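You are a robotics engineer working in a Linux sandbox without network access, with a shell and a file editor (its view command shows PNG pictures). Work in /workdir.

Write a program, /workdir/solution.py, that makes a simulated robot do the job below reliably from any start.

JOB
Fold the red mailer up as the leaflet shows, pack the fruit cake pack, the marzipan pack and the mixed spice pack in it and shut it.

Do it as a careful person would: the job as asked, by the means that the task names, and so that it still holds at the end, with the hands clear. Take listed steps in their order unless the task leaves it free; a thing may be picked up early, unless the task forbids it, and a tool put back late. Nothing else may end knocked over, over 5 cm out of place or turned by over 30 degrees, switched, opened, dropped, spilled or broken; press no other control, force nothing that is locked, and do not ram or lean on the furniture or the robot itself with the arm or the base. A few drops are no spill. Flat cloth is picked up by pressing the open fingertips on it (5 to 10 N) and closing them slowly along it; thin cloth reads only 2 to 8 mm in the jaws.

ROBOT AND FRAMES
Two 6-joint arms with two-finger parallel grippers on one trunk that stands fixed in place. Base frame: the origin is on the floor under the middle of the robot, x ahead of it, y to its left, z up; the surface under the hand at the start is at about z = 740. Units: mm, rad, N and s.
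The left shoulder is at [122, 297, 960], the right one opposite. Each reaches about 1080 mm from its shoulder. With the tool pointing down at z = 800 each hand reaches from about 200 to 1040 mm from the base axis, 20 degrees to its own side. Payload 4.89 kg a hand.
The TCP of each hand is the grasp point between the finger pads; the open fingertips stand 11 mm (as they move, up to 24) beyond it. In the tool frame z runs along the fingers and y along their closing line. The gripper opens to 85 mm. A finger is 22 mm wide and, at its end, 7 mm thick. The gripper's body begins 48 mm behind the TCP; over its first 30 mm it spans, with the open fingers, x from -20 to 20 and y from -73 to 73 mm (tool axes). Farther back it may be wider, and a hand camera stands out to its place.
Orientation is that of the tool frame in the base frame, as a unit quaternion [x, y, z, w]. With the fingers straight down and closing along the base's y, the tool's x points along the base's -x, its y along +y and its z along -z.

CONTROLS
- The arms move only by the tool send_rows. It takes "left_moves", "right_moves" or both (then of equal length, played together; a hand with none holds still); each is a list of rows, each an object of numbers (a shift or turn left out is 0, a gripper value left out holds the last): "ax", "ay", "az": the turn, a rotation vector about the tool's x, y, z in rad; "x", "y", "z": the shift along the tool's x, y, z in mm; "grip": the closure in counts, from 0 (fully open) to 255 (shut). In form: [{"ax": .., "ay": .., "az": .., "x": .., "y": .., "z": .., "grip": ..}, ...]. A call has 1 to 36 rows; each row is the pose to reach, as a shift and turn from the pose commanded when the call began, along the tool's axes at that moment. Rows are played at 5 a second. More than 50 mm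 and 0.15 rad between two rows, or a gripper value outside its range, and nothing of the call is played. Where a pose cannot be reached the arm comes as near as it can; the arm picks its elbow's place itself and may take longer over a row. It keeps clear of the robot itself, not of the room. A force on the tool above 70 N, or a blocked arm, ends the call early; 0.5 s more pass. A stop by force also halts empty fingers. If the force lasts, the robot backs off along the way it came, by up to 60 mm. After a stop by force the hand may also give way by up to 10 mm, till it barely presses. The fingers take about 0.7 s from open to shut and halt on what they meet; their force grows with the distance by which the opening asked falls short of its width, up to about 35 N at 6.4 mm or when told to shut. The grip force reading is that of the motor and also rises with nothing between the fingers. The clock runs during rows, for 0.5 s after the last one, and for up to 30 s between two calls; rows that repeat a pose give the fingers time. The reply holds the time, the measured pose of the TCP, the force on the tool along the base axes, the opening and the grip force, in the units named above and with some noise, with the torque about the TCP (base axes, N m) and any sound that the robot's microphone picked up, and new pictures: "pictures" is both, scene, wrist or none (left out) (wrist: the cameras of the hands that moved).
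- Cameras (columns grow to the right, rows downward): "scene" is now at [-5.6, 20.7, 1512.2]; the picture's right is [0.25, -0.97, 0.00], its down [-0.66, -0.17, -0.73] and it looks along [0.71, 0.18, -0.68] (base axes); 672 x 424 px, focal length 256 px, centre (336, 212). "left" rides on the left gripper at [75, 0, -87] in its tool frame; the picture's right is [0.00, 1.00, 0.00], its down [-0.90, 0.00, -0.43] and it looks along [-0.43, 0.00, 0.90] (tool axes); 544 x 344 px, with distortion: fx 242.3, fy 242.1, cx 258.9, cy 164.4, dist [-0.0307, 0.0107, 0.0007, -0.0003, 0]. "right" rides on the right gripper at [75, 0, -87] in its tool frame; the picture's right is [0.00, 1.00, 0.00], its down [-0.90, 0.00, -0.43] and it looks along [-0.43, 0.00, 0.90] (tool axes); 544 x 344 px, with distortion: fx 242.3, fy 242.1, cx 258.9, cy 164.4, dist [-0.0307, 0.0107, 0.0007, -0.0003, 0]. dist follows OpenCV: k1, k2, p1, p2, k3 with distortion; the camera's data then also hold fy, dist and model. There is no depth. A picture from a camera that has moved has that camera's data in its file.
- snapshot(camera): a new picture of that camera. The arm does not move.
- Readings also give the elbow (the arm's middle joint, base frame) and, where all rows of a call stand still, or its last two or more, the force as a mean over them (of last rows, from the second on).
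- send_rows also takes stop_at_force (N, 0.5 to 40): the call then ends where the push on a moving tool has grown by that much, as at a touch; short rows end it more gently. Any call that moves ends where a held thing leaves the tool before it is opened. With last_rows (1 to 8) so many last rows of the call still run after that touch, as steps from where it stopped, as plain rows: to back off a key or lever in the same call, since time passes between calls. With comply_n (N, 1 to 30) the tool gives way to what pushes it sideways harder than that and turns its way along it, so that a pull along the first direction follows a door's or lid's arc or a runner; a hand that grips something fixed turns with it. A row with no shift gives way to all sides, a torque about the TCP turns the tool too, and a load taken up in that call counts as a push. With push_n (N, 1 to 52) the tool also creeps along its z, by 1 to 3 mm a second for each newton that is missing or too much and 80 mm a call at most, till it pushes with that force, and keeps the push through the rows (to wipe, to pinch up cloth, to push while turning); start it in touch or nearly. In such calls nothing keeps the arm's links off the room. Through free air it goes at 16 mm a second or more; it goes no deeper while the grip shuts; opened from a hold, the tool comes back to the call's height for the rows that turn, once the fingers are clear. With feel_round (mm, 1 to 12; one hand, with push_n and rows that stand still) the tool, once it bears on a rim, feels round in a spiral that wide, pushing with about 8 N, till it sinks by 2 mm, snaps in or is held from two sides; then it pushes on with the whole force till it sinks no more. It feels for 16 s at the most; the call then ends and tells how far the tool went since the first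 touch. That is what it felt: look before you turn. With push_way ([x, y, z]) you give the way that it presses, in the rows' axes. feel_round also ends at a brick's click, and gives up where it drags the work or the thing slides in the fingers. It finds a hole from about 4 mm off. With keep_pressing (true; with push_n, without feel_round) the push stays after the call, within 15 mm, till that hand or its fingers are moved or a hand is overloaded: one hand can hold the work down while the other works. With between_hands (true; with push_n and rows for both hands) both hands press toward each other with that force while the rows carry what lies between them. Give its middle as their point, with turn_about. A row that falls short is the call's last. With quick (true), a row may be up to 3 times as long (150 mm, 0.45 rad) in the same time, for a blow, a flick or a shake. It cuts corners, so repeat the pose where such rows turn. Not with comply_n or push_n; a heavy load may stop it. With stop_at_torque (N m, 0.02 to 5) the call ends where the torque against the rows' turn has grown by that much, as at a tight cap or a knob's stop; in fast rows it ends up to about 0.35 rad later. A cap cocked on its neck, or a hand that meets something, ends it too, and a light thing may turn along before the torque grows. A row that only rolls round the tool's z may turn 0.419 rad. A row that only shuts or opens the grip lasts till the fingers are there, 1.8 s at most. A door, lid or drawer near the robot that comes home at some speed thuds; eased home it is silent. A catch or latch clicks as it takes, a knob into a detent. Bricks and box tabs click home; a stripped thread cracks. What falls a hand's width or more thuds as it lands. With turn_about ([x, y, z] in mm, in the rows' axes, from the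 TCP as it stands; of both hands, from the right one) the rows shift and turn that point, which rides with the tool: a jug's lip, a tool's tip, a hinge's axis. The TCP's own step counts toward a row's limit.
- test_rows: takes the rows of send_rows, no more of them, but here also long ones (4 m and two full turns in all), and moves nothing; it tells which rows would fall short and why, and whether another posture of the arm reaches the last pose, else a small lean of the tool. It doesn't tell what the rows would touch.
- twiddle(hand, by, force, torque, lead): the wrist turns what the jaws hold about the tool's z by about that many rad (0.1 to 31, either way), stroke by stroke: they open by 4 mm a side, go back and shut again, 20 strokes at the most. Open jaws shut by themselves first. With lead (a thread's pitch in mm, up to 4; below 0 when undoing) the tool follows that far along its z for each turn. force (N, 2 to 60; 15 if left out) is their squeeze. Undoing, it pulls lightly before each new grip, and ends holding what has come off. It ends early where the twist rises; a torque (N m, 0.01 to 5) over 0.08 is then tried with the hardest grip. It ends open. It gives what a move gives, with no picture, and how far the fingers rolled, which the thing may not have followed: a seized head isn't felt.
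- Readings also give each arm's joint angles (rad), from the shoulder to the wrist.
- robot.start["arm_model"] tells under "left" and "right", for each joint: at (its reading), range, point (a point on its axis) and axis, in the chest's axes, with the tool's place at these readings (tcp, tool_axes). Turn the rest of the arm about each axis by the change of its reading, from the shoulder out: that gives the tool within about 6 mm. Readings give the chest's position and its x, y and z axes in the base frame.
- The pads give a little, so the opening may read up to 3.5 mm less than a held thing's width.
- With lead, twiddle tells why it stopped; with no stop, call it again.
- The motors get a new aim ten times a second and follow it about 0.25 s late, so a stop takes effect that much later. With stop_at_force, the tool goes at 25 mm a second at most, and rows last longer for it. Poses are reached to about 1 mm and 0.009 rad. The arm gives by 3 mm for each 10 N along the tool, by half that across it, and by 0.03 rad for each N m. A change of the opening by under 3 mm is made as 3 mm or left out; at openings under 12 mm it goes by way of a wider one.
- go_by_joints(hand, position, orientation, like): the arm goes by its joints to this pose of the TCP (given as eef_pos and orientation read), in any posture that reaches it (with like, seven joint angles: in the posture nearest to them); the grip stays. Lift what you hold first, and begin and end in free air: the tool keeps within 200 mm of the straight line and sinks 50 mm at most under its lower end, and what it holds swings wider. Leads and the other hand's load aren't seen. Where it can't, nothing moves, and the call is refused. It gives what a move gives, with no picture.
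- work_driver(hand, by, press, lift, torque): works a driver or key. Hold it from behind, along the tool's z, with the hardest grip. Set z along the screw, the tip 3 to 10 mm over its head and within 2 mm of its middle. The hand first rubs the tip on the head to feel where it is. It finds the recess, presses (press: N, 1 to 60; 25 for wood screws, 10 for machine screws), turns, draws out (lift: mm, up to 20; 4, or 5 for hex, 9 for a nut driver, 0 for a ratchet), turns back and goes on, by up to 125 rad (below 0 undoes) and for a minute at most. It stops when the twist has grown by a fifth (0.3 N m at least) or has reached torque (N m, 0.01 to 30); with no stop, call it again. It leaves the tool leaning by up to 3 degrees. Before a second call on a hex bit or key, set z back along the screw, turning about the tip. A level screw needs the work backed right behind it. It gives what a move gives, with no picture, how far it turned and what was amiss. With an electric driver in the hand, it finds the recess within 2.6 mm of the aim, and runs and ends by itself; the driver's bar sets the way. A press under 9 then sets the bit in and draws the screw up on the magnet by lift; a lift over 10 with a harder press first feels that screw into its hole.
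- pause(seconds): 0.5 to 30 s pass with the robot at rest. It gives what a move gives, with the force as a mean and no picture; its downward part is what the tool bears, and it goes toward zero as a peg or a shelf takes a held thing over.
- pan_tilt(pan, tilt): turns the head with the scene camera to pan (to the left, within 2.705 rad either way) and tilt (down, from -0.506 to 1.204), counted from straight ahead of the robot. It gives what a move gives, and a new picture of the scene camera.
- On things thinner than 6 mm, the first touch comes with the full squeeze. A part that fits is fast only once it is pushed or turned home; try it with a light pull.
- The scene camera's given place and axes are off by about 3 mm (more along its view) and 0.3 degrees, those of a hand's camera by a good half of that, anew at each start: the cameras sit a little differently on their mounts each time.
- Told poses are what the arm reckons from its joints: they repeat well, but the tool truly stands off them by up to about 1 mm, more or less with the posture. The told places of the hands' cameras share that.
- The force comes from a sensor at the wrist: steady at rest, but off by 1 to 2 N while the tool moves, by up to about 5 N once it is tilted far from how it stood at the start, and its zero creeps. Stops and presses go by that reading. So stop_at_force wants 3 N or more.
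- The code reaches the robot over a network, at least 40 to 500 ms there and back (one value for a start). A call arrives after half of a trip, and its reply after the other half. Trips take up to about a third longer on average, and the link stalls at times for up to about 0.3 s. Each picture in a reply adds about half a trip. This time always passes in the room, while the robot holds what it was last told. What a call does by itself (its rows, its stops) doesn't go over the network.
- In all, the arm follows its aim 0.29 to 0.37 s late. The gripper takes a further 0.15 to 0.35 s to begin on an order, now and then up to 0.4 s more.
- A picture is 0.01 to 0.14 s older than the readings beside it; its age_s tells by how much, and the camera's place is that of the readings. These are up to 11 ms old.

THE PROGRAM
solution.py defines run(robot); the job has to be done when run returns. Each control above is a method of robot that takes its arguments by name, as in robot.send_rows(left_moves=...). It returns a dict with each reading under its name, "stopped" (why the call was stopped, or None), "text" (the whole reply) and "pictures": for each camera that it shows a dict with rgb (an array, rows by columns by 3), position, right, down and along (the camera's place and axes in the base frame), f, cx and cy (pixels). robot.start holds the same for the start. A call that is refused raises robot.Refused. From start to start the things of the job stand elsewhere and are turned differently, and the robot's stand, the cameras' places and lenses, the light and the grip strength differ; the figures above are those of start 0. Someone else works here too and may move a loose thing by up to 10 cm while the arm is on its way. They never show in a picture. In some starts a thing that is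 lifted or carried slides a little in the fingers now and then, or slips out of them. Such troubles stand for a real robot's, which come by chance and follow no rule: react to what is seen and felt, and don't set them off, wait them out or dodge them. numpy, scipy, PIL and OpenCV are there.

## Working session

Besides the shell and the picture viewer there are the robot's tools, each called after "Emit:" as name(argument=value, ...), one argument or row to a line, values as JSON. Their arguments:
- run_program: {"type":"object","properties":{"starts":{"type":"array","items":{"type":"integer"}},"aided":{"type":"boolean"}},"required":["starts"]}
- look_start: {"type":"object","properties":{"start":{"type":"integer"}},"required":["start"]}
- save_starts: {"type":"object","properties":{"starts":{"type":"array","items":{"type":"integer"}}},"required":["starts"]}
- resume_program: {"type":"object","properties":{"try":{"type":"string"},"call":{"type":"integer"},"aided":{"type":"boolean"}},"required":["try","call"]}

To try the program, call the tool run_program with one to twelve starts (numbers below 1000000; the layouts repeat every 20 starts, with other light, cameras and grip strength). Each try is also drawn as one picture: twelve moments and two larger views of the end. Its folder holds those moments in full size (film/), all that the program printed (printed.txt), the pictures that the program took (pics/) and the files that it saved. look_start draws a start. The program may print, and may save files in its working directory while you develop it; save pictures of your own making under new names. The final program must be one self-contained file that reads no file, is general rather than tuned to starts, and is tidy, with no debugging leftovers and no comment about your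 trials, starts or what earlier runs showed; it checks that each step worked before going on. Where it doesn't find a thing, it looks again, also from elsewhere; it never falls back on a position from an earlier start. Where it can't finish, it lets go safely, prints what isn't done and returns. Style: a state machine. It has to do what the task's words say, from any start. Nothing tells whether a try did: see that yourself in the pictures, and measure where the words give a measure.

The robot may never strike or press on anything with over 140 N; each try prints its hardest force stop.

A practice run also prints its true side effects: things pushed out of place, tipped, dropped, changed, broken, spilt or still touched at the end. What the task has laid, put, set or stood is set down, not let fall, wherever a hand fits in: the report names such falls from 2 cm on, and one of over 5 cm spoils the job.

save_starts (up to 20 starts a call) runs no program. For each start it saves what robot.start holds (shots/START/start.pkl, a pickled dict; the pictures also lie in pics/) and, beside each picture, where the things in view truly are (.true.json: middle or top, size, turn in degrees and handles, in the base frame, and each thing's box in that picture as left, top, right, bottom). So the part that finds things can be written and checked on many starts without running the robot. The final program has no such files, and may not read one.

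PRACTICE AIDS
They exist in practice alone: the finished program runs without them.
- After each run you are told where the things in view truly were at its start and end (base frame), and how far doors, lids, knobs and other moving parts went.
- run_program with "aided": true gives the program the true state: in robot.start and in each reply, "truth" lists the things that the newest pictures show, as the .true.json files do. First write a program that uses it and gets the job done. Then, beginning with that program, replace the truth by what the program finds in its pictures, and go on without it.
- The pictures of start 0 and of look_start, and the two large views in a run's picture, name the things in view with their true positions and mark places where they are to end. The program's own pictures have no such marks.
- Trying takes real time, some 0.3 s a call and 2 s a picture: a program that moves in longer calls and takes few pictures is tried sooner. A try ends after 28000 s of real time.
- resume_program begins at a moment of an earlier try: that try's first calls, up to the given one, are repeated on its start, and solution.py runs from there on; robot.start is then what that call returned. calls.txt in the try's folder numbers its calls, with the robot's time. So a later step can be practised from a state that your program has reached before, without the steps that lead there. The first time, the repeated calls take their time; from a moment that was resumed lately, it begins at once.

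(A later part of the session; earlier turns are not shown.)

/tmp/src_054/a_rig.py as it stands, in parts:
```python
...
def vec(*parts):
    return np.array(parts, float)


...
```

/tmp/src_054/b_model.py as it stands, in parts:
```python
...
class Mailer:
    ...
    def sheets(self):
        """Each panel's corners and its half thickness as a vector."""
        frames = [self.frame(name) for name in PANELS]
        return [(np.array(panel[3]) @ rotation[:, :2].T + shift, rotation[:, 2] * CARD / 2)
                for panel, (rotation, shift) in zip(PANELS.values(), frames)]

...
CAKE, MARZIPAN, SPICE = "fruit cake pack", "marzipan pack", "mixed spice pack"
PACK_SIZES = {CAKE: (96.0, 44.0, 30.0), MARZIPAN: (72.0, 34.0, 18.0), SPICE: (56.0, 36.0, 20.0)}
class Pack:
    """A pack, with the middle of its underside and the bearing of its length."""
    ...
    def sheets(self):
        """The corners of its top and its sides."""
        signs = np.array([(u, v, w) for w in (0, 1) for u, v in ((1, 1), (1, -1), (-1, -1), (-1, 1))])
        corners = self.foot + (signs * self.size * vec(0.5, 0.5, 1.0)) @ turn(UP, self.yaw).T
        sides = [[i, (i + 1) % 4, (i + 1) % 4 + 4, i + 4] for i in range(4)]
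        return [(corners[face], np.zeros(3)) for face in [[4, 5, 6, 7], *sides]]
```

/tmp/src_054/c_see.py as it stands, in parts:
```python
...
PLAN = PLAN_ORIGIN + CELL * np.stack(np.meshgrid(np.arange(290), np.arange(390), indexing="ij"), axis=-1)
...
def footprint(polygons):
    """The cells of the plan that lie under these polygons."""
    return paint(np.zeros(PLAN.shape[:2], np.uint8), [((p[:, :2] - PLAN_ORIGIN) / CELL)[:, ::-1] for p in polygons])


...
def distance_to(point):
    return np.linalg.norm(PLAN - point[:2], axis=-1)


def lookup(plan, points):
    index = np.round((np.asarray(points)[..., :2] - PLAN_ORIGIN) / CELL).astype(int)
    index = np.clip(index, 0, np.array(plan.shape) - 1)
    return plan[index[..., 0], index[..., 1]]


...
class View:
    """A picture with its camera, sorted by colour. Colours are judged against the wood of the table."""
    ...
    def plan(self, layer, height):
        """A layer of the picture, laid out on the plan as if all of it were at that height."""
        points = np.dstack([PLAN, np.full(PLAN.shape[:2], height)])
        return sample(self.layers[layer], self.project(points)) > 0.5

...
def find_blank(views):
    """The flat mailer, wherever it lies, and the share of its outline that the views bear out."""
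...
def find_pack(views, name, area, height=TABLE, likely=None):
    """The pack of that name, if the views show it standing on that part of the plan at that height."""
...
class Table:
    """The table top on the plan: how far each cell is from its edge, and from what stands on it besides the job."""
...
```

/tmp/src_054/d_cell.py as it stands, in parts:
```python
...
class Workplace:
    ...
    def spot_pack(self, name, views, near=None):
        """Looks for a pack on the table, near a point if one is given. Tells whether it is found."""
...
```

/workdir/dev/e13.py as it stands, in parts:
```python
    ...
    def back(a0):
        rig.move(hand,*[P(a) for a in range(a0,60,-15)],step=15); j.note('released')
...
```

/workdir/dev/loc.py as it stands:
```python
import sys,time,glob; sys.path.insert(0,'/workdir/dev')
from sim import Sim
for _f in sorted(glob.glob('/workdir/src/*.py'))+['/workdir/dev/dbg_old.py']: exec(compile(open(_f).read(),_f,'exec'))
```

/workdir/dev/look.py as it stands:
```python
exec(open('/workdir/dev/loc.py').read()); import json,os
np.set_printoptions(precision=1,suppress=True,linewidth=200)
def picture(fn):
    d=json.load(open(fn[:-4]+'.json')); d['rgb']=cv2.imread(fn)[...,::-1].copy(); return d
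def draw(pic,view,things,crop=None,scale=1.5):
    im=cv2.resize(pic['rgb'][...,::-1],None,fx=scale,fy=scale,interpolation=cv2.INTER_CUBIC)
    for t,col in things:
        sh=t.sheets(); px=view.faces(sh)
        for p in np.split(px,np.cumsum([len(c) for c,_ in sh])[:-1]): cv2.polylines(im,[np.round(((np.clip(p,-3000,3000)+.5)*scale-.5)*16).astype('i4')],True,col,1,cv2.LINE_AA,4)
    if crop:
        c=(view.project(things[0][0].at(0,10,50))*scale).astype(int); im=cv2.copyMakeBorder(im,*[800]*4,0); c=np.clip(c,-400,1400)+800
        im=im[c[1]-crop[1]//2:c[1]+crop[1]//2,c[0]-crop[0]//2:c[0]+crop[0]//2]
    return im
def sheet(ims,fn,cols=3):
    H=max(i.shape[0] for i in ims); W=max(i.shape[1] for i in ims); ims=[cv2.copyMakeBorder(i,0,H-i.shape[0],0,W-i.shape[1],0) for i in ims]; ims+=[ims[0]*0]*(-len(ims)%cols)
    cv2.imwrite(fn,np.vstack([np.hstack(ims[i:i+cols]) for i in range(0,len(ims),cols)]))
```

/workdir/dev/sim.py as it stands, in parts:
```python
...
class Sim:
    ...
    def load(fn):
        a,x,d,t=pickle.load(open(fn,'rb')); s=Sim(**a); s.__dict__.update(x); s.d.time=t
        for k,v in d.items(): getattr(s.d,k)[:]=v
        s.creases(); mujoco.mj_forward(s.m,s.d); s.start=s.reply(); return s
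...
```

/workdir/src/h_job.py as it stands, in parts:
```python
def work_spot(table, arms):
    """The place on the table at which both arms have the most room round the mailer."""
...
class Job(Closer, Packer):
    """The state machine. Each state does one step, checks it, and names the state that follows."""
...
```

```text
truly, at the end (base frame, mm): red mailer left wall top middle [663.0, 227.0, 799.0], turned to 92.8 degrees (shut 90.0, open 0.0); red mailer right wall top middle [695.0, 49.0, 799.0], turned to 92.4 degrees (shut 90.0, open 0.0); red mailer left outer wall middle [662.0, 230.0, 771.0], turned to 89.5 degrees (shut 90.0, open 0.0); red mailer left lid wing middle [665.0, 219.0, 776.0], turned to 88.9 degrees (shut 90.0, open 0.0); red mailer left inner wall middle [664.0, 223.0, 771.0], turned to 86.5 degrees (shut 90.0, open 0.0); red mailer right outer wall middle [695.0, 46.0, 771.0], turned to 89.5 degrees (shut 90.0, open 0.0); red mailer right lid wing middle [694.0, 57.0, 776.0], turned to 88.9 degrees (shut 90.0, open 0.0); red mailer right inner wall middle [694.0, 53.0, 771.0], turned to 86.9 degrees (shut 90.0, open 0.0); red mailer lid middle [679.0, 138.0, 797.0], turned to 91.5 degrees (shut 90.0, open 0.0); red mailer front wall middle [620.0, 128.0, 770.0], turned to 89.4 degrees (shut 90.0, open 0.0); red mailer back wall middle [736.0, 148.0, 771.0], turned to 90.8 degrees (shut 90.0, open 0.0)
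truly, parts that move: red mailer left inner wall turns from 90 (shut) to 0 (open) degrees: 0 at the start, 0 to 130.1 on the way, 86.5 at the end; red mailer left wall top turns from 90 (shut) to 0 (open) degrees: 0 at the start, 0 to 94.7 on the way, 92.8 at the end; red mailer left front ear turns from 90 (shut) to 0 (open) degrees: -0 at the start, -27.9 to 163.5 on the way, 89.5 at the end; red mailer left outer wall turns from 90 (shut) to 0 (open) degrees: -0 at the start, -0.1 to 97.8 on the way, 89.5 at the end; red mailer right front ear turns from 90 (shut) to 0 (open) degrees: -0 at the start, -27.9 to 156.7 on the way, 89.5 at the end; red mailer left back ear turns from 90 (shut) to 0 (open) degrees: 0 at the start, -9.7 to 160.1 on the way, 89.5 at the end; red mailer right inner wall turns from 90 (shut) to 0 (open) degrees: 0 at the start, -0.1 to 131 on the way, 86.9 at the end; red mailer right wall top turns from 90 (shut) to 0 (open) degrees: 0 at the start, -0.7 to 94.5 on the way, 92.4 at the end
The mailer is folded, packed and shut.
calls 294 time 876.7

start 60: the program ran to its end; ended at 1084 s after 340 calls; force stops 0; side effects: none; picture: runs/055_start60/film.png
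truly, at the start (base frame, mm): red mailer middle [795.0, 277.0, 741.0], turned -21.0 degrees; fruit cake pack middle [1062.0, 586.0, 755.0], turned -169.0 degrees; red mailer inside top [796.0, 281.0, 743.0], turned -21.0 degrees; marzipan pack middle [595.0, 86.0, 749.0], turned -151.0 degrees; mixed spice pack middle [807.0, 27.0, 750.0], turned -136.0 degrees; red mailer left inner wall middle [620.0, 344.0, 741.0], turned to -0.0 degrees (shut 90.0, open 0.0); red mailer left wall top middle [650.0, 332.0, 741.0], turned to -0.0 degrees (shut 90.0, open 0.0); red mailer left outer wall middle [680.0, 321.0, 741.0], turned to -0.0 degrees (shut 90.0, open 0.0); red mailer left front ear middle [655.0, 237.0, 741.0], turned to -0.0 degrees (shut 90.0, open 0.0); red mailer left back ear middle [717.0, 400.0, 741.0], turned to 0.0 degrees (shut 90.0, open 0.0); red mailer left lid wing middle [760.0, 478.0, 741.0], turned to 0.0 degrees (shut 90.0, open 0.0); red mailer front wall middle [763.0, 195.0, 741.0], turned to 0.0 degrees (shut 90.0, open 0.0); red mailer back wall middle [826.0, 360.0, 741.0], turned to -0.0 degrees (shut 90.0, open 0.0); red mailer right front ear middle [872.0, 155.0, 741.0], turned to -0.0 degrees (shut 90.0, open 0.0)
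truly, at the end (base frame, mm): red mailer left wall top middle [630.0, 280.0, 799.0], turned to 91.3 degrees (shut 90.0, open 0.0); red mailer right wall top middle [662.0, 103.0, 799.0], turned to 90.6 degrees (shut 90.0, open 0.0); red mailer left outer wall middle [629.0, 283.0, 771.0], turned to 89.5 degrees (shut 90.0, open 0.0); red mailer right outer wall middle [663.0, 99.0, 771.0], turned to 89.5 degrees (shut 90.0, open 0.0); red mailer left lid wing middle [631.0, 273.0, 776.0], turned to 88.9 degrees (shut 90.0, open 0.0); red mailer right lid wing middle [661.0, 111.0, 776.0], turned to 90.6 degrees (shut 90.0, open 0.0); red mailer left inner wall middle [630.0, 276.0, 771.0], turned to 87.9 degrees (shut 90.0, open 0.0); red mailer right inner wall middle [661.0, 106.0, 771.0], turned to 88.7 degrees (shut 90.0, open 0.0); red mailer lid middle [647.0, 192.0, 797.0], turned to 91.5 degrees (shut 90.0, open 0.0); red mailer back wall middle [703.0, 202.0, 771.0], turned to 90.8 degrees (shut 90.0, open 0.0); red mailer front wall middle [588.0, 181.0, 770.0], turned to 89.5 degrees (shut 90.0, open 0.0); mailer leaflet middle [1065.0, -24.0, 873.0], turned -137.0 degrees
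truly, parts that move: red mailer left inner wall turns from 90 (shut) to 0 (open) degrees: -0 at the start, -0 to 128.3 on the way, 87.9 at the end; red mailer left wall top turns from 90 (shut) to 0 (open) degrees: -0 at the start, -0 to 93.3 on the way, 91.3 at the end; red mailer left outer wall turns from 90 (shut) to 0 (open) degrees: -0 at the start, -0 to 94.3 on the way, 89.5 at the end; red mailer left front ear turns from 90 (shut) to 0 (open) degrees: -0 at the start, -43.6 to 159 on the way, 89.5 at the end; red mailer left back ear turns from 90 (shut) to 0 (open) degrees: 0 at the start, -16 to 159.6 on the way, 89.5 at the end; red mailer left lid wing turns from 90 (shut) to 0 (open) degrees: 0 at the start, -1.3 to 149.6 on the way, 88.9 at the end; red mailer front wall turns from 90 (shut) to 0 (open) degrees: 0 at the start, 0 to 150.8 on the way, 89.5 at the end; red mailer back wall turns from 90 (shut) to 0 (open) degrees: -0 at the start, -0 to 142.1 on the way, 90.8 at the end
Setback in making room round the mailer: stopped in row 1 (left hand): the held thing left the tool; the commanded pose is now the measured one
Setback in packing: stopped in row 1 (right hand): the held thing left the tool; the commanded pose is now the measured one
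The mailer is folded, packed and shut.
calls 340 time 1083.6

start 67: the program ran to its end; ended at 965 s after 304 calls; force stops 0; side effects: none; picture: runs/055_start67/film.png
truly, at the start (base frame, mm): red mailer middle [723.0, 275.0, 741.0], turned -156.0 degrees; fruit cake pack middle [933.0, 521.0, 755.0], turned 163.0 degrees; red mailer inside top [725.0, 272.0, 743.0], turned -156.0 degrees; marzipan pack middle [487.0, 111.0, 749.0], turned 3.0 degrees; mixed spice pack middle [635.0, -28.0, 750.0], turned -24.0 degrees; red mailer right lid wing middle [701.0, 73.0, 741.0], turned to 0.0 degrees (shut 90.0, open 0.0); red mailer right back ear middle [653.0, 149.0, 741.0], turned to 0.0 degrees (shut 90.0, open 0.0); red mailer right inner wall middle [553.0, 199.0, 741.0], turned to 0.0 degrees (shut 90.0, open 0.0); red mailer right wall top middle [582.0, 212.0, 741.0], turned to 0.0 degrees (shut 90.0, open 0.0); red mailer right outer wall middle [611.0, 225.0, 741.0], turned to -0.0 degrees (shut 90.0, open 0.0); red mailer lid middle [795.0, 116.0, 741.0], turned to -0.0 degrees (shut 90.0, open 0.0); red mailer tuck flap middle [828.0, 41.0, 741.0], turned to -0.0 degrees (shut 90.0, open 0.0); red mailer back wall middle [759.0, 195.0, 741.0], turned to -0.0 degrees (shut 90.0, open 0.0); red mailer right front ear middle [582.0, 307.0, 741.0], turned to -0.0 degrees (shut 90.0, open 0.0); red mailer front wall middle [687.0, 355.0, 741.0], turned to 0.0 degrees (shut 90.0, open 0.0); red mailer left lid wing middle [889.0, 157.0, 741.0], turned to 0.0 degrees (shut 90.0, open 0.0)
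truly, at the end (base frame, mm): red mailer left wall top middle [641.0, 260.0, 799.0], turned to 92.5 degrees (shut 90.0, open 0.0); red mailer right wall top middle [674.0, 83.0, 800.0], turned to 87.5 degrees (shut 90.0, open 0.0); red mailer left outer wall middle [640.0, 263.0, 771.0], turned to 89.5 degrees (shut 90.0, open 0.0); red mailer left lid wing middle [642.0, 252.0, 776.0], turned to 89.3 degrees (shut 90.0, open 0.0); red mailer right outer wall middle [674.0, 79.0, 771.0], turned to 89.5 degrees (shut 90.0, open 0.0); red mailer left inner wall middle [641.0, 256.0, 771.0], turned to 86.7 degrees (shut 90.0, open 0.0); red mailer right lid wing middle [673.0, 90.0, 776.0], turned to 89.0 degrees (shut 90.0, open 0.0); red mailer right inner wall middle [673.0, 86.0, 771.0], turned to 91.8 degrees (shut 90.0, open 0.0); red mailer lid middle [658.0, 171.0, 797.0], turned to 91.5 degrees (shut 90.0, open 0.0); red mailer front wall middle [599.0, 160.0, 770.0], turned to 89.4 degrees (shut 90.0, open 0.0); red mailer back wall middle [715.0, 182.0, 771.0], turned to 90.8 degrees (shut 90.0, open 0.0); mailer leaflet middle [1073.0, -10.0, 873.0], turned -133.0 degrees
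truly, parts that move: red mailer right lid wing turns from 90 (shut) to 0 (open) degrees: 0 at the start, 0 to 152.3 on the way, 89 at the end; red mailer right back ear turns from 90 (shut) to 0 (open) degrees: 0 at the start, -11.7 to 158.1 on the way, 89.5 at the end; red mailer right inner wall turns from 90 (shut) to 0 (open) degrees: 0 at the start, 0 to 131.1 on the way, 91.8 at the end; red mailer right wall top turns from 90 (shut) to 0 (open) degrees: 0 at the start, 0 to 89.5 on the way, 87.5 at the end; red mailer right outer wall turns from 90 (shut) to 0 (open) degrees: -0 at the start, -0.1 to 95.3 on the way, 89.5 at the end; red mailer lid turns from 90 (shut) to 0 (open) degrees: -0 at the start, -54.2 to 91.5 on the way, 91.5 at the end; red mailer tuck flap turns from 90 (shut) to 0 (open) degrees: -0 at the start, -0 to 112.3 on the way, 88.1 at the end; red mailer back wall turns from 90 (shut) to 0 (open) degrees: -0 at the start, -0 to 140.4 on the way, 90.8 at the end
Setback in making room round the mailer: the mixed spice pack is not in the fingers
The mailer is folded, packed and shut.
calls 304 time 964.9
```

```bash
cd /workdir
cut -c1-200 runs/055_start46/trace.txt; ls runs/055_start46/pics | grep png; cat dev/mont.py; cat dev/rr.py
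```

```text
== survey after call 0
1 5s observe/look LR20 pics w85 z280    
   fit True [746.3 297.4] -58.3 {}
   pack cake (array([739.6, 605.6]), 31) 
   pack marzipan (array([695.1,   1.7]), 95) 
   pack spice None 
2 11s search/make_way R18 w85 z260    
3 16s search/look L20 pics w85 z280    
   pack spice None 
4 19s search/make_way L10 w85 z260    
5 22s search/look R11 pics w85 z280    
   pack spice None 
6 25s search/make_way R9 w85 z260    
7 28s search/look L11 pics w85 z280    
   pack spice None 
8 30s search/look L10 pics w85 z280    
   pack spice None 
9 34s search/look L16 pics w85 z280    
   pack spice None 
10 38s search/make_way L11 w85 z259    
11 41s search/look R12 pics w85 z279    
   pack spice None 
!! survey Trouble('the mixed spice pack is nowhere to be seen')
12 44s give_up/make_way R10 w85 z260    
000_left.png
000_right.png
000_scene.png
001_left.png
001_right.png
001_scene.png
004_left.png
004_scene.png
006_right.png
006_scene.png
008_left.png
008_scene.png
009_left.png
009_scene.png
010_left.png
010_scene.png
012_right.png
012_scene.png
import sys,numpy as np
from PIL import Image,ImageDraw
out,cols,scale=sys.argv[1],int(sys.argv[2]),float(sys.argv[3])
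ims=[]
for f in sys.argv[4:]:
    im=Image.open(f).convert('RGB'); im=im.resize((int(im.width*scale),int(im.height*scale)),Image.LANCZOS)
    ImageDraw.Draw(im).text((3,3),'/'.join(f.split('/')[-1:]),fill=(0,255,255)); ims.append(im)
w=max(i.width for i in ims);h=max(i.height for i in ims);rows=(len(ims)+cols-1)//cols
M=Image.new('RGB',(w*cols,h*rows))
for k,im in enumerate(ims): M.paste(im,((k%cols)*w,(k//cols)*h))
M.save(out)
"""Replay helpers for runs made with dev/dbg.py."""
import sys,glob,json,os,re,pickle,zlib,time
for _f in sorted(glob.glob('/workdir/src/*.py')): exec(compile(open(_f).read(),_f,'exec'))
_l=open('/workdir/dev/look.py').read().split('\n',1)[1]; exec(_l)
def looks(run):
    """call number -> list of picture files"""
    d=f'/workdir/runs/{run}'; G={}
    for f in sorted(glob.glob(d+'/pics/*.png')): G.setdefault(int(os.path.basename(f).split('_')[0]),[]).append(f)
    L=open(d+'/trace.txt').read().split('\n'); calls=[0]
    for a,b in zip(L,L[1:]):
        if a[:1].isdigit() and (' pics' in a or b.startswith('   ') and not any(' pics' in x for x in L[:6])): calls.append(int(a.split()[0]))
    ks=sorted(G)
    if len(ks)==len(calls)-1: calls=calls[1:]
    assert len(ks)==len(calls),(run,len(ks),len(calls))
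    return {c:G[k] for c,k in zip(calls,ks)}
def truths(run):
    """call number -> poses of packs and mailer as the trace has them"""
    out={}; now={}
    for l in open(f'/workdir/runs/{run}/trace.txt'):
        if l[:1].isdigit():
            for k,v in re.findall(r'(cake|marz|spic|mail)\(([-\d ]+)\)',l): now[k]=[float(x) for x in v.split()]
            out[int(l.split()[0])]=dict(now)
    return out
def fit(run,n):
    c,y,f,springy,exp,T,fresh=pickle.load(open(f'/workdir/runs/{run}/fit_{n}.pkl','rb')); m=T['red mailer']
    true=Mailer(vec(*m['centre'][:2],740),m['yaw'],{k[11:]:t['now'] for k,t in T.items() if 'now' in t and 'mailer' in k})
    packs={k:Pack(k,vec(*T[k]['centre'])-UP*PACK_SIZES[k][2]/2,T[k]['yaw']) for k in PACK_SIZES if k in T}
    return Mailer(c,y,f),springy,exp,true,packs,fresh
```

```bash
cd /workdir; P=runs/055_start46/pics; python3 dev/mont.py m.png 3 0.7 $P/000_scene.png $P/000_right.png $P/001_left.png $P/001_right.png $P/001_scene.png $P/008_left.png; cat dev/look.py | head -30; cat dev/v4.py
```

```text
exec(open('/workdir/dev/loc.py').read()); import json,os
np.set_printoptions(precision=1,suppress=True,linewidth=200)
def picture(fn):
    d=json.load(open(fn[:-4]+'.json')); d['rgb']=cv2.imread(fn)[...,::-1].copy(); return d
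def draw(pic,view,things,crop=None,scale=1.5):
    im=cv2.resize(pic['rgb'][...,::-1],None,fx=scale,fy=scale,interpolation=cv2.INTER_CUBIC)
    for t,col in things:
        sh=t.sheets(); px=view.faces(sh)
        for p in np.split(px,np.cumsum([len(c) for c,_ in sh])[:-1]): cv2.polylines(im,[np.round(((np.clip(p,-3000,3000)+.5)*scale-.5)*16).astype('i4')],True,col,1,cv2.LINE_AA,4)
    if crop:
        c=(view.project(things[0][0].at(0,10,50))*scale).astype(int); im=cv2.copyMakeBorder(im,*[800]*4,0); c=np.clip(c,-400,1400)+800
        im=im[c[1]-crop[1]//2:c[1]+crop[1]//2,c[0]-crop[0]//2:c[0]+crop[0]//2]
    return im
def sheet(ims,fn,cols=3):
    H=max(i.shape[0] for i in ims); W=max(i.shape[1] for i in ims); ims=[cv2.copyMakeBorder(i,0,H-i.shape[0],0,W-i.shape[1],0) for i in ims]; ims+=[ims[0]*0]*(-len(ims)%cols)
    cv2.imwrite(fn,np.vstack([np.hstack(ims[i:i+cols]) for i in range(0,len(ims),cols)]))
exec(open('/workdir/dev/v3.py').read().split("if __name__")[0])
runs=[os.path.basename(d) for a in sys.argv[1:] for d in sorted(glob.glob(f'/workdir/runs/{a}*'))]; E={}; bad=[]
for run,n,tag,fs,P,m in cases(runs):
    if tag not in('take/look','overlook/look','search/look') and not(tag=='observe/look' and n<4): continue
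    pics=[picture(f) for f in fs]; views=[View(p) for p in pics]
    for name,t in P.items():
        if tag=='take/look' and (np.linalg.norm((t.foot-views[0].position)[:2])>120): continue
        if (tag=='overlook/look')!=(t.foot[2]>742): continue
        if tag=='search/look' and not any(np.all(v.project(t.foot)>30)&np.all(v.project(t.foot)<(510,230)) for v in views): continue
        if tag=='overlook/look': box=Mailer((*m[:2],740),m[3]); p=find_pack(views,name,footprint(box.corners()[:1])>0,743)
        else: p=find_pack(views,name,distance_to(t.foot)<170)
        e=(np.linalg.norm(p.foot[:2]-t.foot[:2]),abs(wrap(p.yaw-t.yaw,180))) if p else (99,99)
        E.setdefault((tag,name),[]).append(e)
        if e[0]>(5 if tag in('take/look','overlook/look') else 12) or e[1]>6: bad.append((run,n,tag,name,np.round(e)))
for k,v in sorted(E.items()): v=np.array(v); ok=v[:,0]<99; print(k,len(v),'miss',(~ok).sum(),ok.any() and ('mean',v[ok].mean(0),'max',v[ok].max(0)))
for b in bad[:25]: print(*b)
```

View /workdir/m.png

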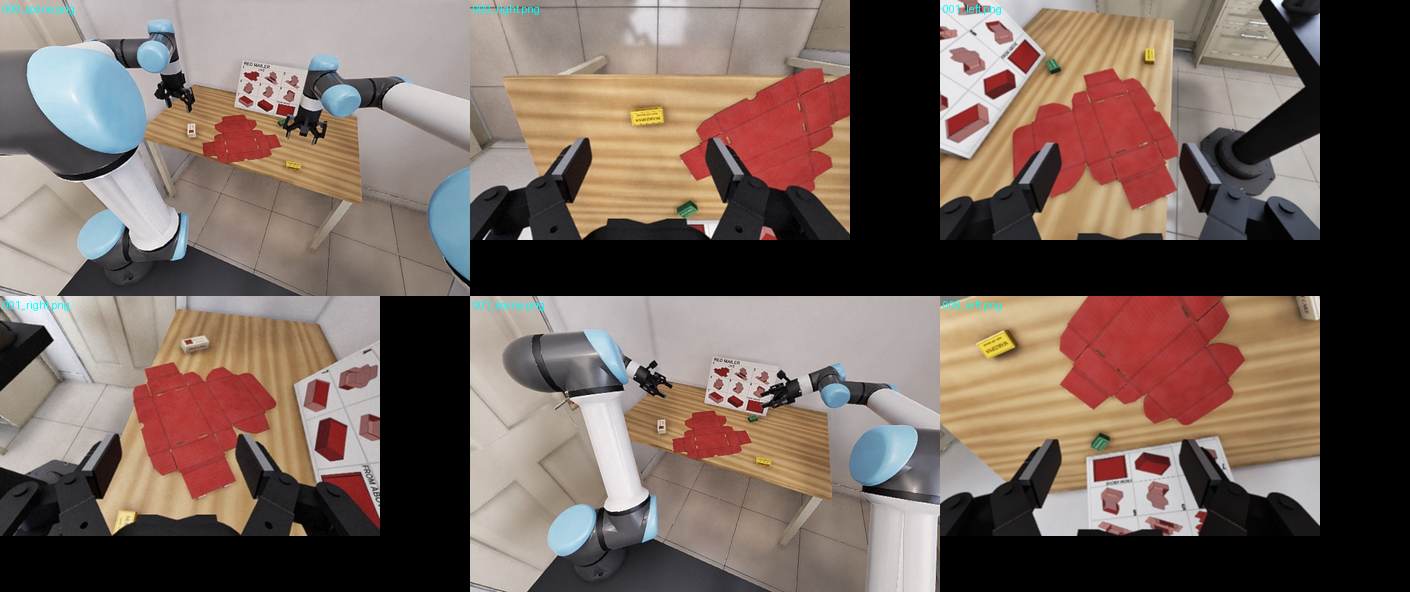

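```bash
cd /workdir; cat > dev/v9.py <<'E'
exec(open('/workdir/dev/rr.py').read())
run=sys.argv[1]; d=f'/workdir/runs/{run}/pics/'
views=[View(picture(f)) for f in sorted(glob.glob(d+'000_*.png'))]
T=Table(views); print('back',T.back,T.depth)
p=vec(1021,125,740); print('clear',lookup(T.clear,p),'inside',lookup(T.inside,p))
im=np.zeros((*PLAN.shape[:2],3),np.uint8); im[T.inside>0]=(60,120,160); im[T.clear==0]=(255,255,255)
for v in views: im[v.plan(SPICE,750)&(T.inside>0)]=(0,200,0)
im[footprint(Pack(SPICE,p,134).sheets()[0][:1])>0]=(0,0,255)
cv2.imwrite('/workdir/m.png',cv2.resize(im[::-1,::-1][40:230,60:330],None,fx=3,fy=3,interpolation=cv2.INTER_NEAREST))
for a in (T.inside>0,(T.inside>0)&(T.clear>25)):
    q=find_pack(views,SPICE,a); print(q and (q.foot,q.yaw))
E
python3 dev/v9.py 055_start46
```

```text
back [ 1. -0.] 1251.463335451691
clear 5.0 inside 235.0
(array([1017.5,  120.4,  740. ]), np.float64(-44.03592356663316))
None
```

View /workdir/m.png

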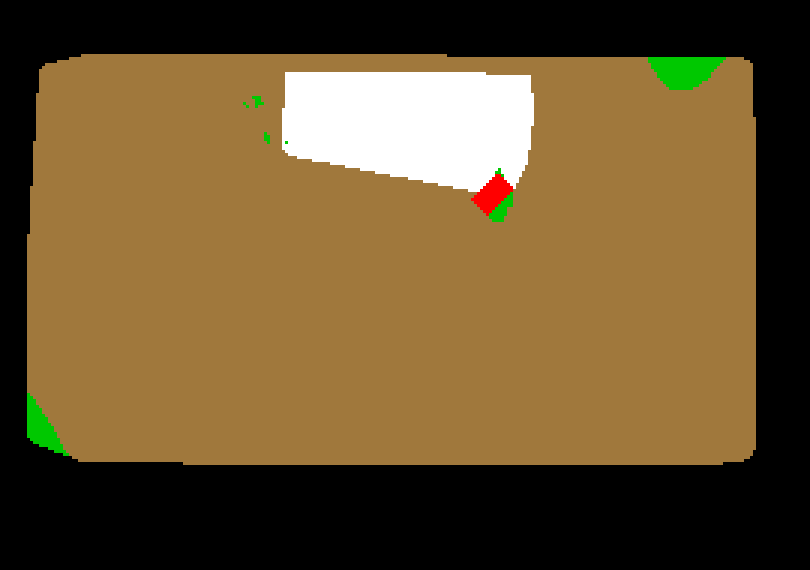

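```bash
cd /workdir; ls shots | sort -n | tr '\n' ' '; echo; python3 - <<'E'
import json
for s in (6,7):
  for t in json.load(open(f'/workdir/shots/{s}/pics/000_scene.true.json'))['things']:
    if 'leaflet' in t['name']: print(t)
E
ls dev; sed -n 1,25p dev/v1.py | cut -c1-200
```

```text
0 1 2 3 4 5 6 7 8 9 10 11 12 13 14 15 16 17 18 19 
aid.py
base.py
c1.py
dbg.py
dbg_old.py
e1.py
e10.py
e11.py
e12.py
e13.py
e14.py
e15.py
e16.py
e17.py
e18.py
e19.py
e2.py
e20.py
e21.py
e22.py
e23.py
e24.py
e25.py
e26.py
e27.py
e28.py
e29.py
e3.py
e30.py
e31.py
e32.py
e4.py
e5.py
e6.py
e7.py
e8.py
e9.py
f.sh
g.sh
ghost.py
kin.py
loc.py
look.py
mk.sh
mont.py
old_lid.py
p.sh
plans.py
res.sh
rr.py
sim.py
st.py
sub.py
t0.py
t1.py
t2.py
t3.py
t4.py
t5.py
t6.py
t7.py
t8.py
t9.py
v1.py
v2.py
v3.py
v4.py
v5.py
v6.py
v7.py
v8.py
v9.py
vis.py
w1.py
x1.py
exec(open('dev/loc.py').read()); import json,pickle
np.set_printoptions(precision=1,suppress=True); ims=[]
for s in range(20):
    T={}
    for c in('scene','left','right'):
        for t in json.load(open(f'shots/{s}/pics/000_{c}.true.json'))['things']: T[t['name']]=t
    st=pickle.load(open(f'shots/{s}/start.pkl','rb')); t0=time.time()
    V=[View(p) for p in st['pictures'].values()]; tb=Table(V,740.); b,q=find_blank(V,740.); t1=time.time()
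    m=T['red mailer']; out=f"{s} {b.centre[:2]-m['centre'][:2]} {wrap(b.yaw-m['yaw']):.1f} q{q:.2f}"
    im=np.dstack([tb.top*120,(tb.clear==0)*255,footprint([c for c,_ in b.sheets()])*255]).astype('u1')
    for n in PACK_SIZES:
        p=find_pack(V,n,740.,(tb.inside>0)&(tb.clear>0))
        out+=f" | {p.foot[:2]-T[n]['centre'][:2]} {wrap(p.yaw-T[n]['yaw'],180):.0f}" if p and n in T else ' | none'
        if p: im[footprint([c for c,_ in p.sheets()])>0]=255
    print(out,f'{t1-t0:.1f} {time.time()-t1:.1f}s'); ims.append(cv2.resize(im[::-1,::-1],None,fx=.8,fy=.8))
cv2.imwrite('v1.png',np.vstack([np.hstack(ims[i:i+5]) for i in range(0,20,5)]))
```

Emit:
save_starts(
  starts=[1000,1001,1002,1003,1004,1005,1006,1007,1008,1009,1010,1011,1012,1013,1014,1015,1016,1017,1018,1019],
)

```text
shots/1000: start.pkl, pics/000_scene.true.json, pics/000_right.true.json, pics/000_left.true.json
shots/1001: start.pkl, pics/000_scene.true.json, pics/000_right.true.json, pics/000_left.true.json
shots/1002: start.pkl, pics/000_scene.true.json, pics/000_right.true.json, pics/000_left.true.json
shots/1003: start.pkl, pics/000_scene.true.json, pics/000_right.true.json, pics/000_left.true.json
shots/1004: start.pkl, pics/000_scene.true.json, pics/000_right.true.json, pics/000_left.true.json
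shots/1005: start.pkl, pics/000_scene.true.json, pics/000_right.true.json, pics/000_left.true.json
shots/1006: start.pkl, pics/000_scene.true.json, pics/000_right.true.json, pics/000_left.true.json
shots/1007: start.pkl, pics/000_scene.true.json, pics/000_right.true.json, pics/000_left.true.json
shots/1008: start.pkl, pics/000_scene.true.json, pics/000_right.true.json, pics/000_left.true.json
shots/1009: start.pkl, pics/000_scene.true.json, pics/000_right.true.json, pics/000_left.true.json
shots/1010: start.pkl, pics/000_scene.true.json, pics/000_right.true.json, pics/000_left.true.json
shots/1011: start.pkl, pics/000_scene.true.json, pics/000_right.true.json, pics/000_left.true.json
shots/1012: start.pkl, pics/000_scene.true.json, pics/000_right.true.json, pics/000_left.true.json
shots/1013: start.pkl, pics/000_scene.true.json, pics/000_right.true.json, pics/000_left.true.json
shots/1014: start.pkl, pics/000_scene.true.json, pics/000_right.true.json, pics/000_left.true.json
shots/1015: start.pkl, pics/000_scene.true.json, pics/000_right.true.json, pics/000_left.true.json
shots/1016: start.pkl, pics/000_scene.true.json, pics/000_right.true.json, pics/000_left.true.json
shots/1017: start.pkl, pics/000_scene.true.json, pics/000_right.true.json, pics/000_left.true.json
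shots/1018: start.pkl, pics/000_scene.true.json, pics/000_right.true.json, pics/000_left.true.json
shots/1019: start.pkl, pics/000_scene.true.json, pics/000_right.true.json, pics/000_left.true.json
```

Emit:
save_starts(
  starts=[2000,2001,2002,2003,2004,2005,2006,2007,2008,2009,2010,2011,2012,2013,2014,2015,2016,2017,2018,2019],
)

```text
shots/2000: start.pkl, pics/000_scene.true.json, pics/000_right.true.json, pics/000_left.true.json
shots/2001: start.pkl, pics/000_scene.true.json, pics/000_right.true.json, pics/000_left.true.json
shots/2002: start.pkl, pics/000_scene.true.json, pics/000_right.true.json, pics/000_left.true.json
shots/2003: start.pkl, pics/000_scene.true.json, pics/000_right.true.json, pics/000_left.true.json
shots/2004: start.pkl, pics/000_scene.true.json, pics/000_right.true.json, pics/000_left.true.json
shots/2005: start.pkl, pics/000_scene.true.json, pics/000_right.true.json, pics/000_left.true.json
shots/2006: start.pkl, pics/000_scene.true.json, pics/000_right.true.json, pics/000_left.true.json
shots/2007: start.pkl, pics/000_scene.true.json, pics/000_right.true.json, pics/000_left.true.json
shots/2008: start.pkl, pics/000_scene.true.json, pics/000_right.true.json, pics/000_left.true.json
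shots/2009: start.pkl, pics/000_scene.true.json, pics/000_right.true.json, pics/000_left.true.json
shots/2010: start.pkl, pics/000_scene.true.json, pics/000_right.true.json, pics/000_left.true.json
shots/2011: start.pkl, pics/000_scene.true.json, pics/000_right.true.json, pics/000_left.true.json
shots/2012: start.pkl, pics/000_scene.true.json, pics/000_right.true.json, pics/000_left.true.json
shots/2013: start.pkl, pics/000_scene.true.json, pics/000_right.true.json, pics/000_left.true.json
shots/2014: start.pkl, pics/000_scene.true.json, pics/000_right.true.json, pics/000_left.true.json
shots/2015: start.pkl, pics/000_scene.true.json, pics/000_right.true.json, pics/000_left.true.json
shots/2016: start.pkl, pics/000_scene.true.json, pics/000_right.true.json, pics/000_left.true.json
shots/2017: start.pkl, pics/000_scene.true.json, pics/000_right.true.json, pics/000_left.true.json
shots/2018: start.pkl, pics/000_scene.true.json, pics/000_right.true.json, pics/000_left.true.json
shots/2019: start.pkl, pics/000_scene.true.json, pics/000_right.true.json, pics/000_left.true.json
```

Emit:
save_starts(
  starts=[3000,3001,3002,3003,3004,3005,3006,3007,3008,3009,3010,3011,3012,3013,3014,3015,3016,3017,3018,3019],
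)

```text
shots/3000: start.pkl, pics/000_scene.true.json, pics/000_right.true.json, pics/000_left.true.json
shots/3001: start.pkl, pics/000_scene.true.json, pics/000_right.true.json, pics/000_left.true.json
shots/3002: start.pkl, pics/000_scene.true.json, pics/000_right.true.json, pics/000_left.true.json
shots/3003: start.pkl, pics/000_scene.true.json, pics/000_right.true.json, pics/000_left.true.json
shots/3004: start.pkl, pics/000_scene.true.json, pics/000_right.true.json, pics/000_left.true.json
shots/3005: start.pkl, pics/000_scene.true.json, pics/000_right.true.json, pics/000_left.true.json
shots/3006: start.pkl, pics/000_scene.true.json, pics/000_right.true.json, pics/000_left.true.json
shots/3007: start.pkl, pics/000_scene.true.json, pics/000_right.true.json, pics/000_left.true.json
shots/3008: start.pkl, pics/000_scene.true.json, pics/000_right.true.json, pics/000_left.true.json
shots/3009: start.pkl, pics/000_scene.true.json, pics/000_right.true.json, pics/000_left.true.json
shots/3010: start.pkl, pics/000_scene.true.json, pics/000_right.true.json, pics/000_left.true.json
shots/3011: start.pkl, pics/000_scene.true.json, pics/000_right.true.json, pics/000_left.true.json
shots/3012: start.pkl, pics/000_scene.true.json, pics/000_right.true.json, pics/000_left.true.json
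shots/3013: start.pkl, pics/000_scene.true.json, pics/000_right.true.json, pics/000_left.true.json
shots/3014: start.pkl, pics/000_scene.true.json, pics/000_right.true.json, pics/000_left.true.json
shots/3015: start.pkl, pics/000_scene.true.json, pics/000_right.true.json, pics/000_left.true.json
shots/3016: start.pkl, pics/000_scene.true.json, pics/000_right.true.json, pics/000_left.true.json
shots/3017: start.pkl, pics/000_scene.true.json, pics/000_right.true.json, pics/000_left.true.json
shots/3018: start.pkl, pics/000_scene.true.json, pics/000_right.true.json, pics/000_left.true.json
shots/3019: start.pkl, pics/000_scene.true.json, pics/000_right.true.json, pics/000_left.true.json
```

Emit:
save_starts(
  starts=[4000,4001,4002,4003,4004,4005,4006,4007,4008,4009,4010,4011,4012,4013,4014,4015,4016,4017,4018,4019],
)

```text
shots/4000: start.pkl, pics/000_scene.true.json, pics/000_right.true.json, pics/000_left.true.json
shots/4001: start.pkl, pics/000_scene.true.json, pics/000_right.true.json, pics/000_left.true.json
shots/4002: start.pkl, pics/000_scene.true.json, pics/000_right.true.json, pics/000_left.true.json
shots/4003: start.pkl, pics/000_scene.true.json, pics/000_right.true.json, pics/000_left.true.json
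shots/4004: start.pkl, pics/000_scene.true.json, pics/000_right.true.json, pics/000_left.true.json
shots/4005: start.pkl, pics/000_scene.true.json, pics/000_right.true.json, pics/000_left.true.json
shots/4006: start.pkl, pics/000_scene.true.json, pics/000_right.true.json, pics/000_left.true.json
shots/4007: start.pkl, pics/000_scene.true.json, pics/000_right.true.json, pics/000_left.true.json
shots/4008: start.pkl, pics/000_scene.true.json, pics/000_right.true.json, pics/000_left.true.json
shots/4009: start.pkl, pics/000_scene.true.json, pics/000_right.true.json, pics/000_left.true.json
shots/4010: start.pkl, pics/000_scene.true.json, pics/000_right.true.json, pics/000_left.true.json
shots/4011: start.pkl, pics/000_scene.true.json, pics/000_right.true.json, pics/000_left.true.json
shots/4012: start.pkl, pics/000_scene.true.json, pics/000_right.true.json, pics/000_left.true.json
shots/4013: start.pkl, pics/000_scene.true.json, pics/000_right.true.json, pics/000_left.true.json
shots/4014: start.pkl, pics/000_scene.true.json, pics/000_right.true.json, pics/000_left.true.json
shots/4015: start.pkl, pics/000_scene.true.json, pics/000_right.true.json, pics/000_left.true.json
shots/4016: start.pkl, pics/000_scene.true.json, pics/000_right.true.json, pics/000_left.true.json
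shots/4017: start.pkl, pics/000_scene.true.json, pics/000_right.true.json, pics/000_left.true.json
shots/4018: start.pkl, pics/000_scene.true.json, pics/000_right.true.json, pics/000_left.true.json
shots/4019: start.pkl, pics/000_scene.true.json, pics/000_right.true.json, pics/000_left.true.json
```

```bash
cd /workdir; sed -n 1,70p dev/ghost.py | cut -c1-220
```

```text
"""Kinematic dry run of the whole job on a saved start: reach, arm-arm, walls."""
import sys,glob,json,pickle,time
for _f in sorted(glob.glob('/workdir/src/*.py')): exec(compile(open(_f).read(),_f,'exec'))
np.set_printoptions(precision=0,suppress=True,linewidth=200)
def caller(k=4):
    f=sys._getframe(2); n=[]
    while f:
        if any(k in f.f_code.co_filename for k in('e_fold','f_pack','g_lid','d_cell','h_job')): n.append(f.f_code.co_name)
        f=f.f_back
    return '/'.join(n[::-1][1:k])
class Ghost:
    class Refused(Exception): pass
    def __init__(s,k):
        s.start=st=pickle.load(open(f'/workdir/shots/{k}/start.pkl','rb')); s.t=0; s.calls=0; s.pics=0; s.worst={}
        r=Rig(s); s.arm=r.arm; s.p=dict(r.aim); s.q={h:s.arm[h].zero.copy() for h in HANDS}; s.w={h:85. for h in HANDS}; s.job=None
    def low(s,key,v):
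        if v<s.worst.get(key,(1e9,))[0]: s.worst[key]=(v,caller())
    def links(s,h):
        p,R,P,X=s.arm[h].forward(s.q[h]); n=X[1]*(1 if (P[1]-P[0])@X[1]>0 else -1)
        L=[(P[1],P[2]+n*138,58),(P[2],P[3],45),(P[3]-n*30,P[4],42),(P[4]-unit(P[5]-P[4])*45,P[5],42),(P[5]-R[:,2]*55,p-R[:,2]*110,42),(p+R@vec(85,0,-100),p+R@vec(60,0,-100),22),(p+R@vec(0,55,-60),p+R@vec(0,-55,-60),18)]
        t=np.linspace(0,1,7)[:,None]
        return np.vstack([a+t*(b-a) for a,b,r in L]),np.repeat([r for a,b,r in L],7)
    def reply(s,text=''):
        r=dict(stopped=None,text=text,pictures={})
        for h in HANDS:
            r[h+'_eef_pos']=s.p[h].tcp; r[h+'_orientation']=Rotation.from_matrix(s.p[h].axes).as_quat(); r[h+'_ft_force']=[0,0,0]; r[h+'_finger_force']=6
            r[h+'_gripper_width']=s.w[h]+(2.3 if 'take' in caller(9) else 0)
        return r
    def pause(s,seconds): s.t+=seconds; return s.reply()
    def send_rows(s,left_moves=None,right_moves=None,pictures=None,push_n=None,push_way=None,**kw):
        mv={h:r for h,r in(('left',left_moves),('right',right_moves)) if r}; p0=dict(s.p); n=len(next(iter(mv.values()))); s.t+=n*.2+.8; s.calls+=1; s.pics+=bool(pictures)
        for i in range(n):
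            for h in mv:
                r=mv[h][i]; R=p0[h].axes@Rotation.from_rotvec([r['ax'],r['ay'],r['az']]).as_matrix(); new=Pose(p0[h].tcp+p0[h].axes@[r['x'],r['y'],r['z']]+TIP*R[:,2],R)
                assert np.linalg.norm(new.tcp-s.p[h].tcp)<50 and np.linalg.norm(turn_between(s.p[h].axes,R))<.15,caller()
                s.p[h]=new
                if 'grip' in r: s.w[h]=85*(1-r['grip']/255)
                if i%2 and i<n-1: continue
                q=s.arm[h].solve(new)
                if q is None: s.low(h+' UNREACH',-1); continue
                if abs(q[-1]-s.q[h][-1])>2: s.low(h+' WRAP',-1)
                s.q[h]=q; s.low(h+' elbow',q[2]*100); s.low(h+' j6',(3.054-abs(q[-1]))*100); s.low(h+' foot',np.linalg.norm((new.wrist-s.arm[h].foot)[:2]))
            if i%2 and i<n-1: continue
            (A,a),(B,b)=s.links('left'),s.links('right'); s.low(('tuck ' if 'fold_tuck' in caller() else '')+'arms',(np.linalg.norm(A[:,None]-B[None],axis=-1)-a[:,None]-b[None]).min())
            for h,P,r in(('left',A,a),('right',B,b)):
                s.low(h+' wall',(s.wall[1]-P[:,:2]@s.wall[0]-r).min()); s.low(h+' leaf',(np.linalg.norm(P[:,None]-s.leaf[None],axis=-1).min(1)-r).min())
        return s.reply('click' if push_n==52 else '')
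find_pack=lambda *a,**k: None
class GJob(Job):
    def observe(s,hands=HANDS):
        s.look({h:s.lookout(h) for h in hands}); s.box=s.box.folded(s.expected); s.expected={}; return []
    def measure(s,v,anywhere=False): return True
    def spot_pack(s,name,views,near=None):
        if name not in s.packs: t=s.T[name]; s.packs[name]=Pack(name,(*t['centre'][:2],740),t['yaw'])
        return True
    def slide_in_fingers(s,place,height): return np.zeros(3)
    def drag(s,shift): super().drag(shift); s.box=s.box.placed(s.box.centre+shift,s.box.yaw); s.log.append(f'drag{np.linalg.norm(shift):.0f}')
    def press_lid(s,h): super().press_lid(h); return True
    def set_down(s,place,*a):
        g=s.held[1]; super().set_down(place,*a)
        s.log.append(f'{place.name[:4]}:{g.hand[0]}{g.camera}/{g.tilt}>{place.foot[:2]}e{lookup(s.table.inside,place.sheets()[0][0]).min():.0f}' if place.foot[2]<741 else g.hand[0].upper())
    def carry(s,st): y=s.box.yaw; super().carry(st); s.log.append(f'turn{s.box.yaw-y:.0f}'); s.stages+=st
def go(k):
    g=Ghost(k); j=GJob(g); j.log=[]; j.stages=[]; j.T={}
    for c in('scene','left','right'):
        for t in json.load(open(f'/workdir/shots/{k}/pics/000_{c}.true.json'))['things']: j.T[t['name']]=t
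    tb=Table(j.views(g.start)); n=vec(1,-1)/2**.5 if k in(0,7,8,11,13,14,15,18) else vec(1,0); m=vec(-n[1],n[0])
    P=PLAN[tb.inside>0]; g.wall=(n,(P@n).max()); L=PLAN[tb.clear==0]; d=(L@n).min(); F=L[L@n<d+35]@m
    g.leaf=np.array([[*(n*(d+.45*z)+m*x),740+z] for z in range(0,311,30) for x in np.linspace(F.min(),F.max(),14)])
    t0=time.time(); j.run()
```

```bash
cd /workdir; cat > dev/v10.py <<'E'
exec(open('/workdir/dev/rr.py').read())
from multiprocessing import Pool
def one(k):
    st=pickle.load(open(f'/workdir/shots/{k}/start.pkl','rb')); T={}
    for c in('scene','left','right'):
        for t in json.load(open(f'/workdir/shots/{k}/pics/000_{c}.true.json'))['things']: T[t['name']]=t
    class R: start=st
    j=Job(R); V=j.views(st); j.table=tb=Table(V); b,q=find_blank(V); m=T['red mailer']; W=work_spot(tb,j.rig.arm)
    n=vec(1,-1)/2**.5 if k%20 in(0,7,8,11,13,14,15,18) else vec(1,0); s=vec(-n[1],n[0]); L=PLAN[tb.clear==0]; P=PLAN[tb.inside>0]
    out=dict(k=k,q=q,err=np.linalg.norm(b.centre[:2]-m['centre'][:2]),back=np.degrees(np.arccos(min(1,tb.back@n))),near=(P@n).min(),depth=tb.depth,lo=(P@s).min(),hi=(P@s).max(),W=W[:2],
       leaf=((L@n).min(),(L@s).min(),(L@s).max()) if len(L) else (0,0,0),packs=[])
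    for name in PACK_SIZES:
        ok=j.spot_pack(name,V); out['packs'].append(round(np.linalg.norm(j.packs[name].foot[:2]-T[name]['centre'][:2])) if ok and name in T else '?' if ok else '-' if name in T else '.')
    return out
if __name__=='__main__':
    ks=sorted(map(int,os.listdir('/workdir/shots')),key=lambda k:(k%20,k)); cv2.setNumThreads(1)
    R=Pool(4).map(one,ks); pickle.dump(R,open('/tmp/v10.pkl','wb'))
    rng=lambda v:f'{min(v):.0f}..{max(v):.0f}'
    for l in range(20):
        r=[x for x in R if x['k']%20==l]
        print(l,f"q{min(x['q'] for x in r):.2f} e{max(x['err'] for x in r):.0f} b{max(x['back'] for x in r):.0f}",'near',rng([x['near'] for x in r]),'leaf',*[rng([x['leaf'][i] for x in r]) for i in range(3)],'W',*[rng([x['W'][i] for x in r]) for i in range(2)],' '.join('/'.join(map(str,x['packs'])) for x in r))
E
nproc; time python3 dev/v10.py
```

```text
2
0 q0.97 e5 b0 near 187..194 leaf 668..675 516..530 1082..1100 W 645..650 175..180 3/2/2 6/1/4 17/2/2 7/2/3 5/2/2
1 q0.97 e6 b0 near 570..590 leaf 1050..1080 80..135 605..625 W 675..695 130..150 4/3/4 3/2/1 7/0/2 3/3/2 4/3/4
2 q0.97 e4 b1 near 575..585 leaf 1025..1040 35..45 475..530 W 680..695 130..145 6/2/2 3/3/3 30/6/3 3/5/3 1/2/2
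3 q0.97 e3 b0 near 575..590 leaf 1065..1085 115..125 595..615 W 680..695 130..145 40/1/2 2/2/2 4/1/3 ?/1/1 53/1/1
4 q0.98 e4 b1 near 630..635 leaf 1065..1070 150..160 665..675 W 725..730 120..125 3/0/1 2/1/1 6/3/4 4/4/1 3/2/3
5 q0.97 e4 b0 near 620..635 leaf 1110..1140 185..190 670..690 W 720..730 120..125 4/4/3 5/1/1 2/1/1 3/4/2 3/1/1
6 q0.96 e3 b1 near 575..590 leaf 1060..1075 45..60 475..535 W 680..695 130..145 4/3/10 1/3/8 4/2/7 4/3/6 817/2/7
7 q0.97 e3 b1 near 184..194 leaf 654..672 537..541 1107..1128 W 645..650 165..175 3/2/2 3/2/1 4/0/1 4/3/0 2/3/2
8 q0.97 e5 b0 near 194..198 leaf 647..654 612..622 1209..1223 W 635..640 185..185 3/2/1 5/2/2 0/1/0 3/1/0 10/2/4
9 q0.98 e4 b0 near 580..590 leaf 1070..1085 65..95 570..580 W 685..695 130..140 2/1/4 2/1/1 2/2/3 1/3/3 4/1/2
10 q0.97 e5 b1 near 575..585 leaf 1050..1075 150..205 695..705 W 680..690 135..145 1/2/1 1/2/1 3/2/1 1/4/4 3/2/2
11 q0.98 e3 b1 near 187..194 leaf 658..665 636..651 1220..1241 W 650..655 165..175 3/1/2 1/1/1 2/1/3 0/1/1 2/1/2
12 q0.97 e4 b1 near 575..585 leaf 1055..1075 130..145 615..635 W 680..690 135..145 7/4/3 3/3/3 5/1/3 6/2/3 4/3/7
13 q0.98 e4 b1 near 141..148 leaf 594..629 612..619 1177..1209 W 575..620 120..205 10/2/3 2/1/3 4/2/2 15/1/1 3/3/3
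14 q0.97 e4 b1 near 184..191 leaf 672..682 537..544 1107..1138 W 650..660 170..175 5/3/3 1/2/2 4/2/4 3/2/2 2/1/2
15 q0.97 e4 b0 near 191..202 leaf 682..686 552..721 1018..1138 W 655..675 150..170 3/1/1 2/1/1 1/1/2 8/1/4 20/1/3
16 q0.97 e3 b1 near 575..585 leaf 1060..1070 110..125 585..610 W 685..690 135..140 3/1/1 16/1/1 872/3/1 3/5/3 5/3/4
17 q0.98 e2 b0 near 570..585 leaf 1070..1085 -35..90 565..585 W 680..695 130..145 7/5/3 2/5/3 4/3/0 4/2/3 2/4/2
18 q0.97 e6 b0 near 187..198 leaf 672..682 530..537 1082..1110 W 655..655 165..170 17/1/1 4/3/2 5/5/5 7/2/2 0/4/5
19 q0.98 e2 b0 near 580..590 leaf 1045..1060 140..145 600..640 W 685..695 130..140 2/1/3 5/2/3 3/2/1 -/5/5 2/1/1
real	0m31.744s
user	1m0.736s
sys	0m1.442s
```

```bash
cd /workdir; cat > dev/v11.py <<'E'
exec(open('/workdir/dev/rr.py').read())
ims=[]
for k in sys.argv[1:]:
    st=pickle.load(open(f'/workdir/shots/{k}/start.pkl','rb'))
    class R: start=st
    j=Job(R); V=j.views(st); j.table=T=Table(V); W=work_spot(T,j.rig.arm)
    im=np.zeros((*PLAN.shape[:2],3),np.uint8); im[T.inside>0]=(60,120,160); im[T.clear==0]=(200,200,200)
    for v in V: im[v.plan('pale',755)&(T.inside>30)&(T.clear>15)]=(255,255,0)
    im[distance_to(W)<12]=(255,0,255)
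    for n in PACK_SIZES:
        if j.spot_pack(n,V): im[footprint(j.packs[n].sheets()[0][:1])>0]=(0,0,255) if n==CAKE else (0,200,0)
    a=cv2.resize(st['pictures']['scene']['rgb'][...,::-1],None,fx=.62,fy=.62,interpolation=cv2.INTER_AREA); cv2.putText(a,k,(5,20),0,.6,(0,255,255),2)
    ims.append(np.hstack([a,im[::-1,::-1][27:,50:350]]))
sheet(ims,'/workdir/m.png',2)
E
python3 dev/v11.py 4006 2016 4003 2002 $(python3 -c "
import pickle
R=pickle.load(open('/tmp/v10.pkl','rb'))
print(min((x for x in R if x['k']%20==13),key=lambda x:x['W'][0])['k'],max((x for x in R if x['k']%20==15),key=lambda x:x['leaf'][1])['k'])")
```

```text
(no output)
```

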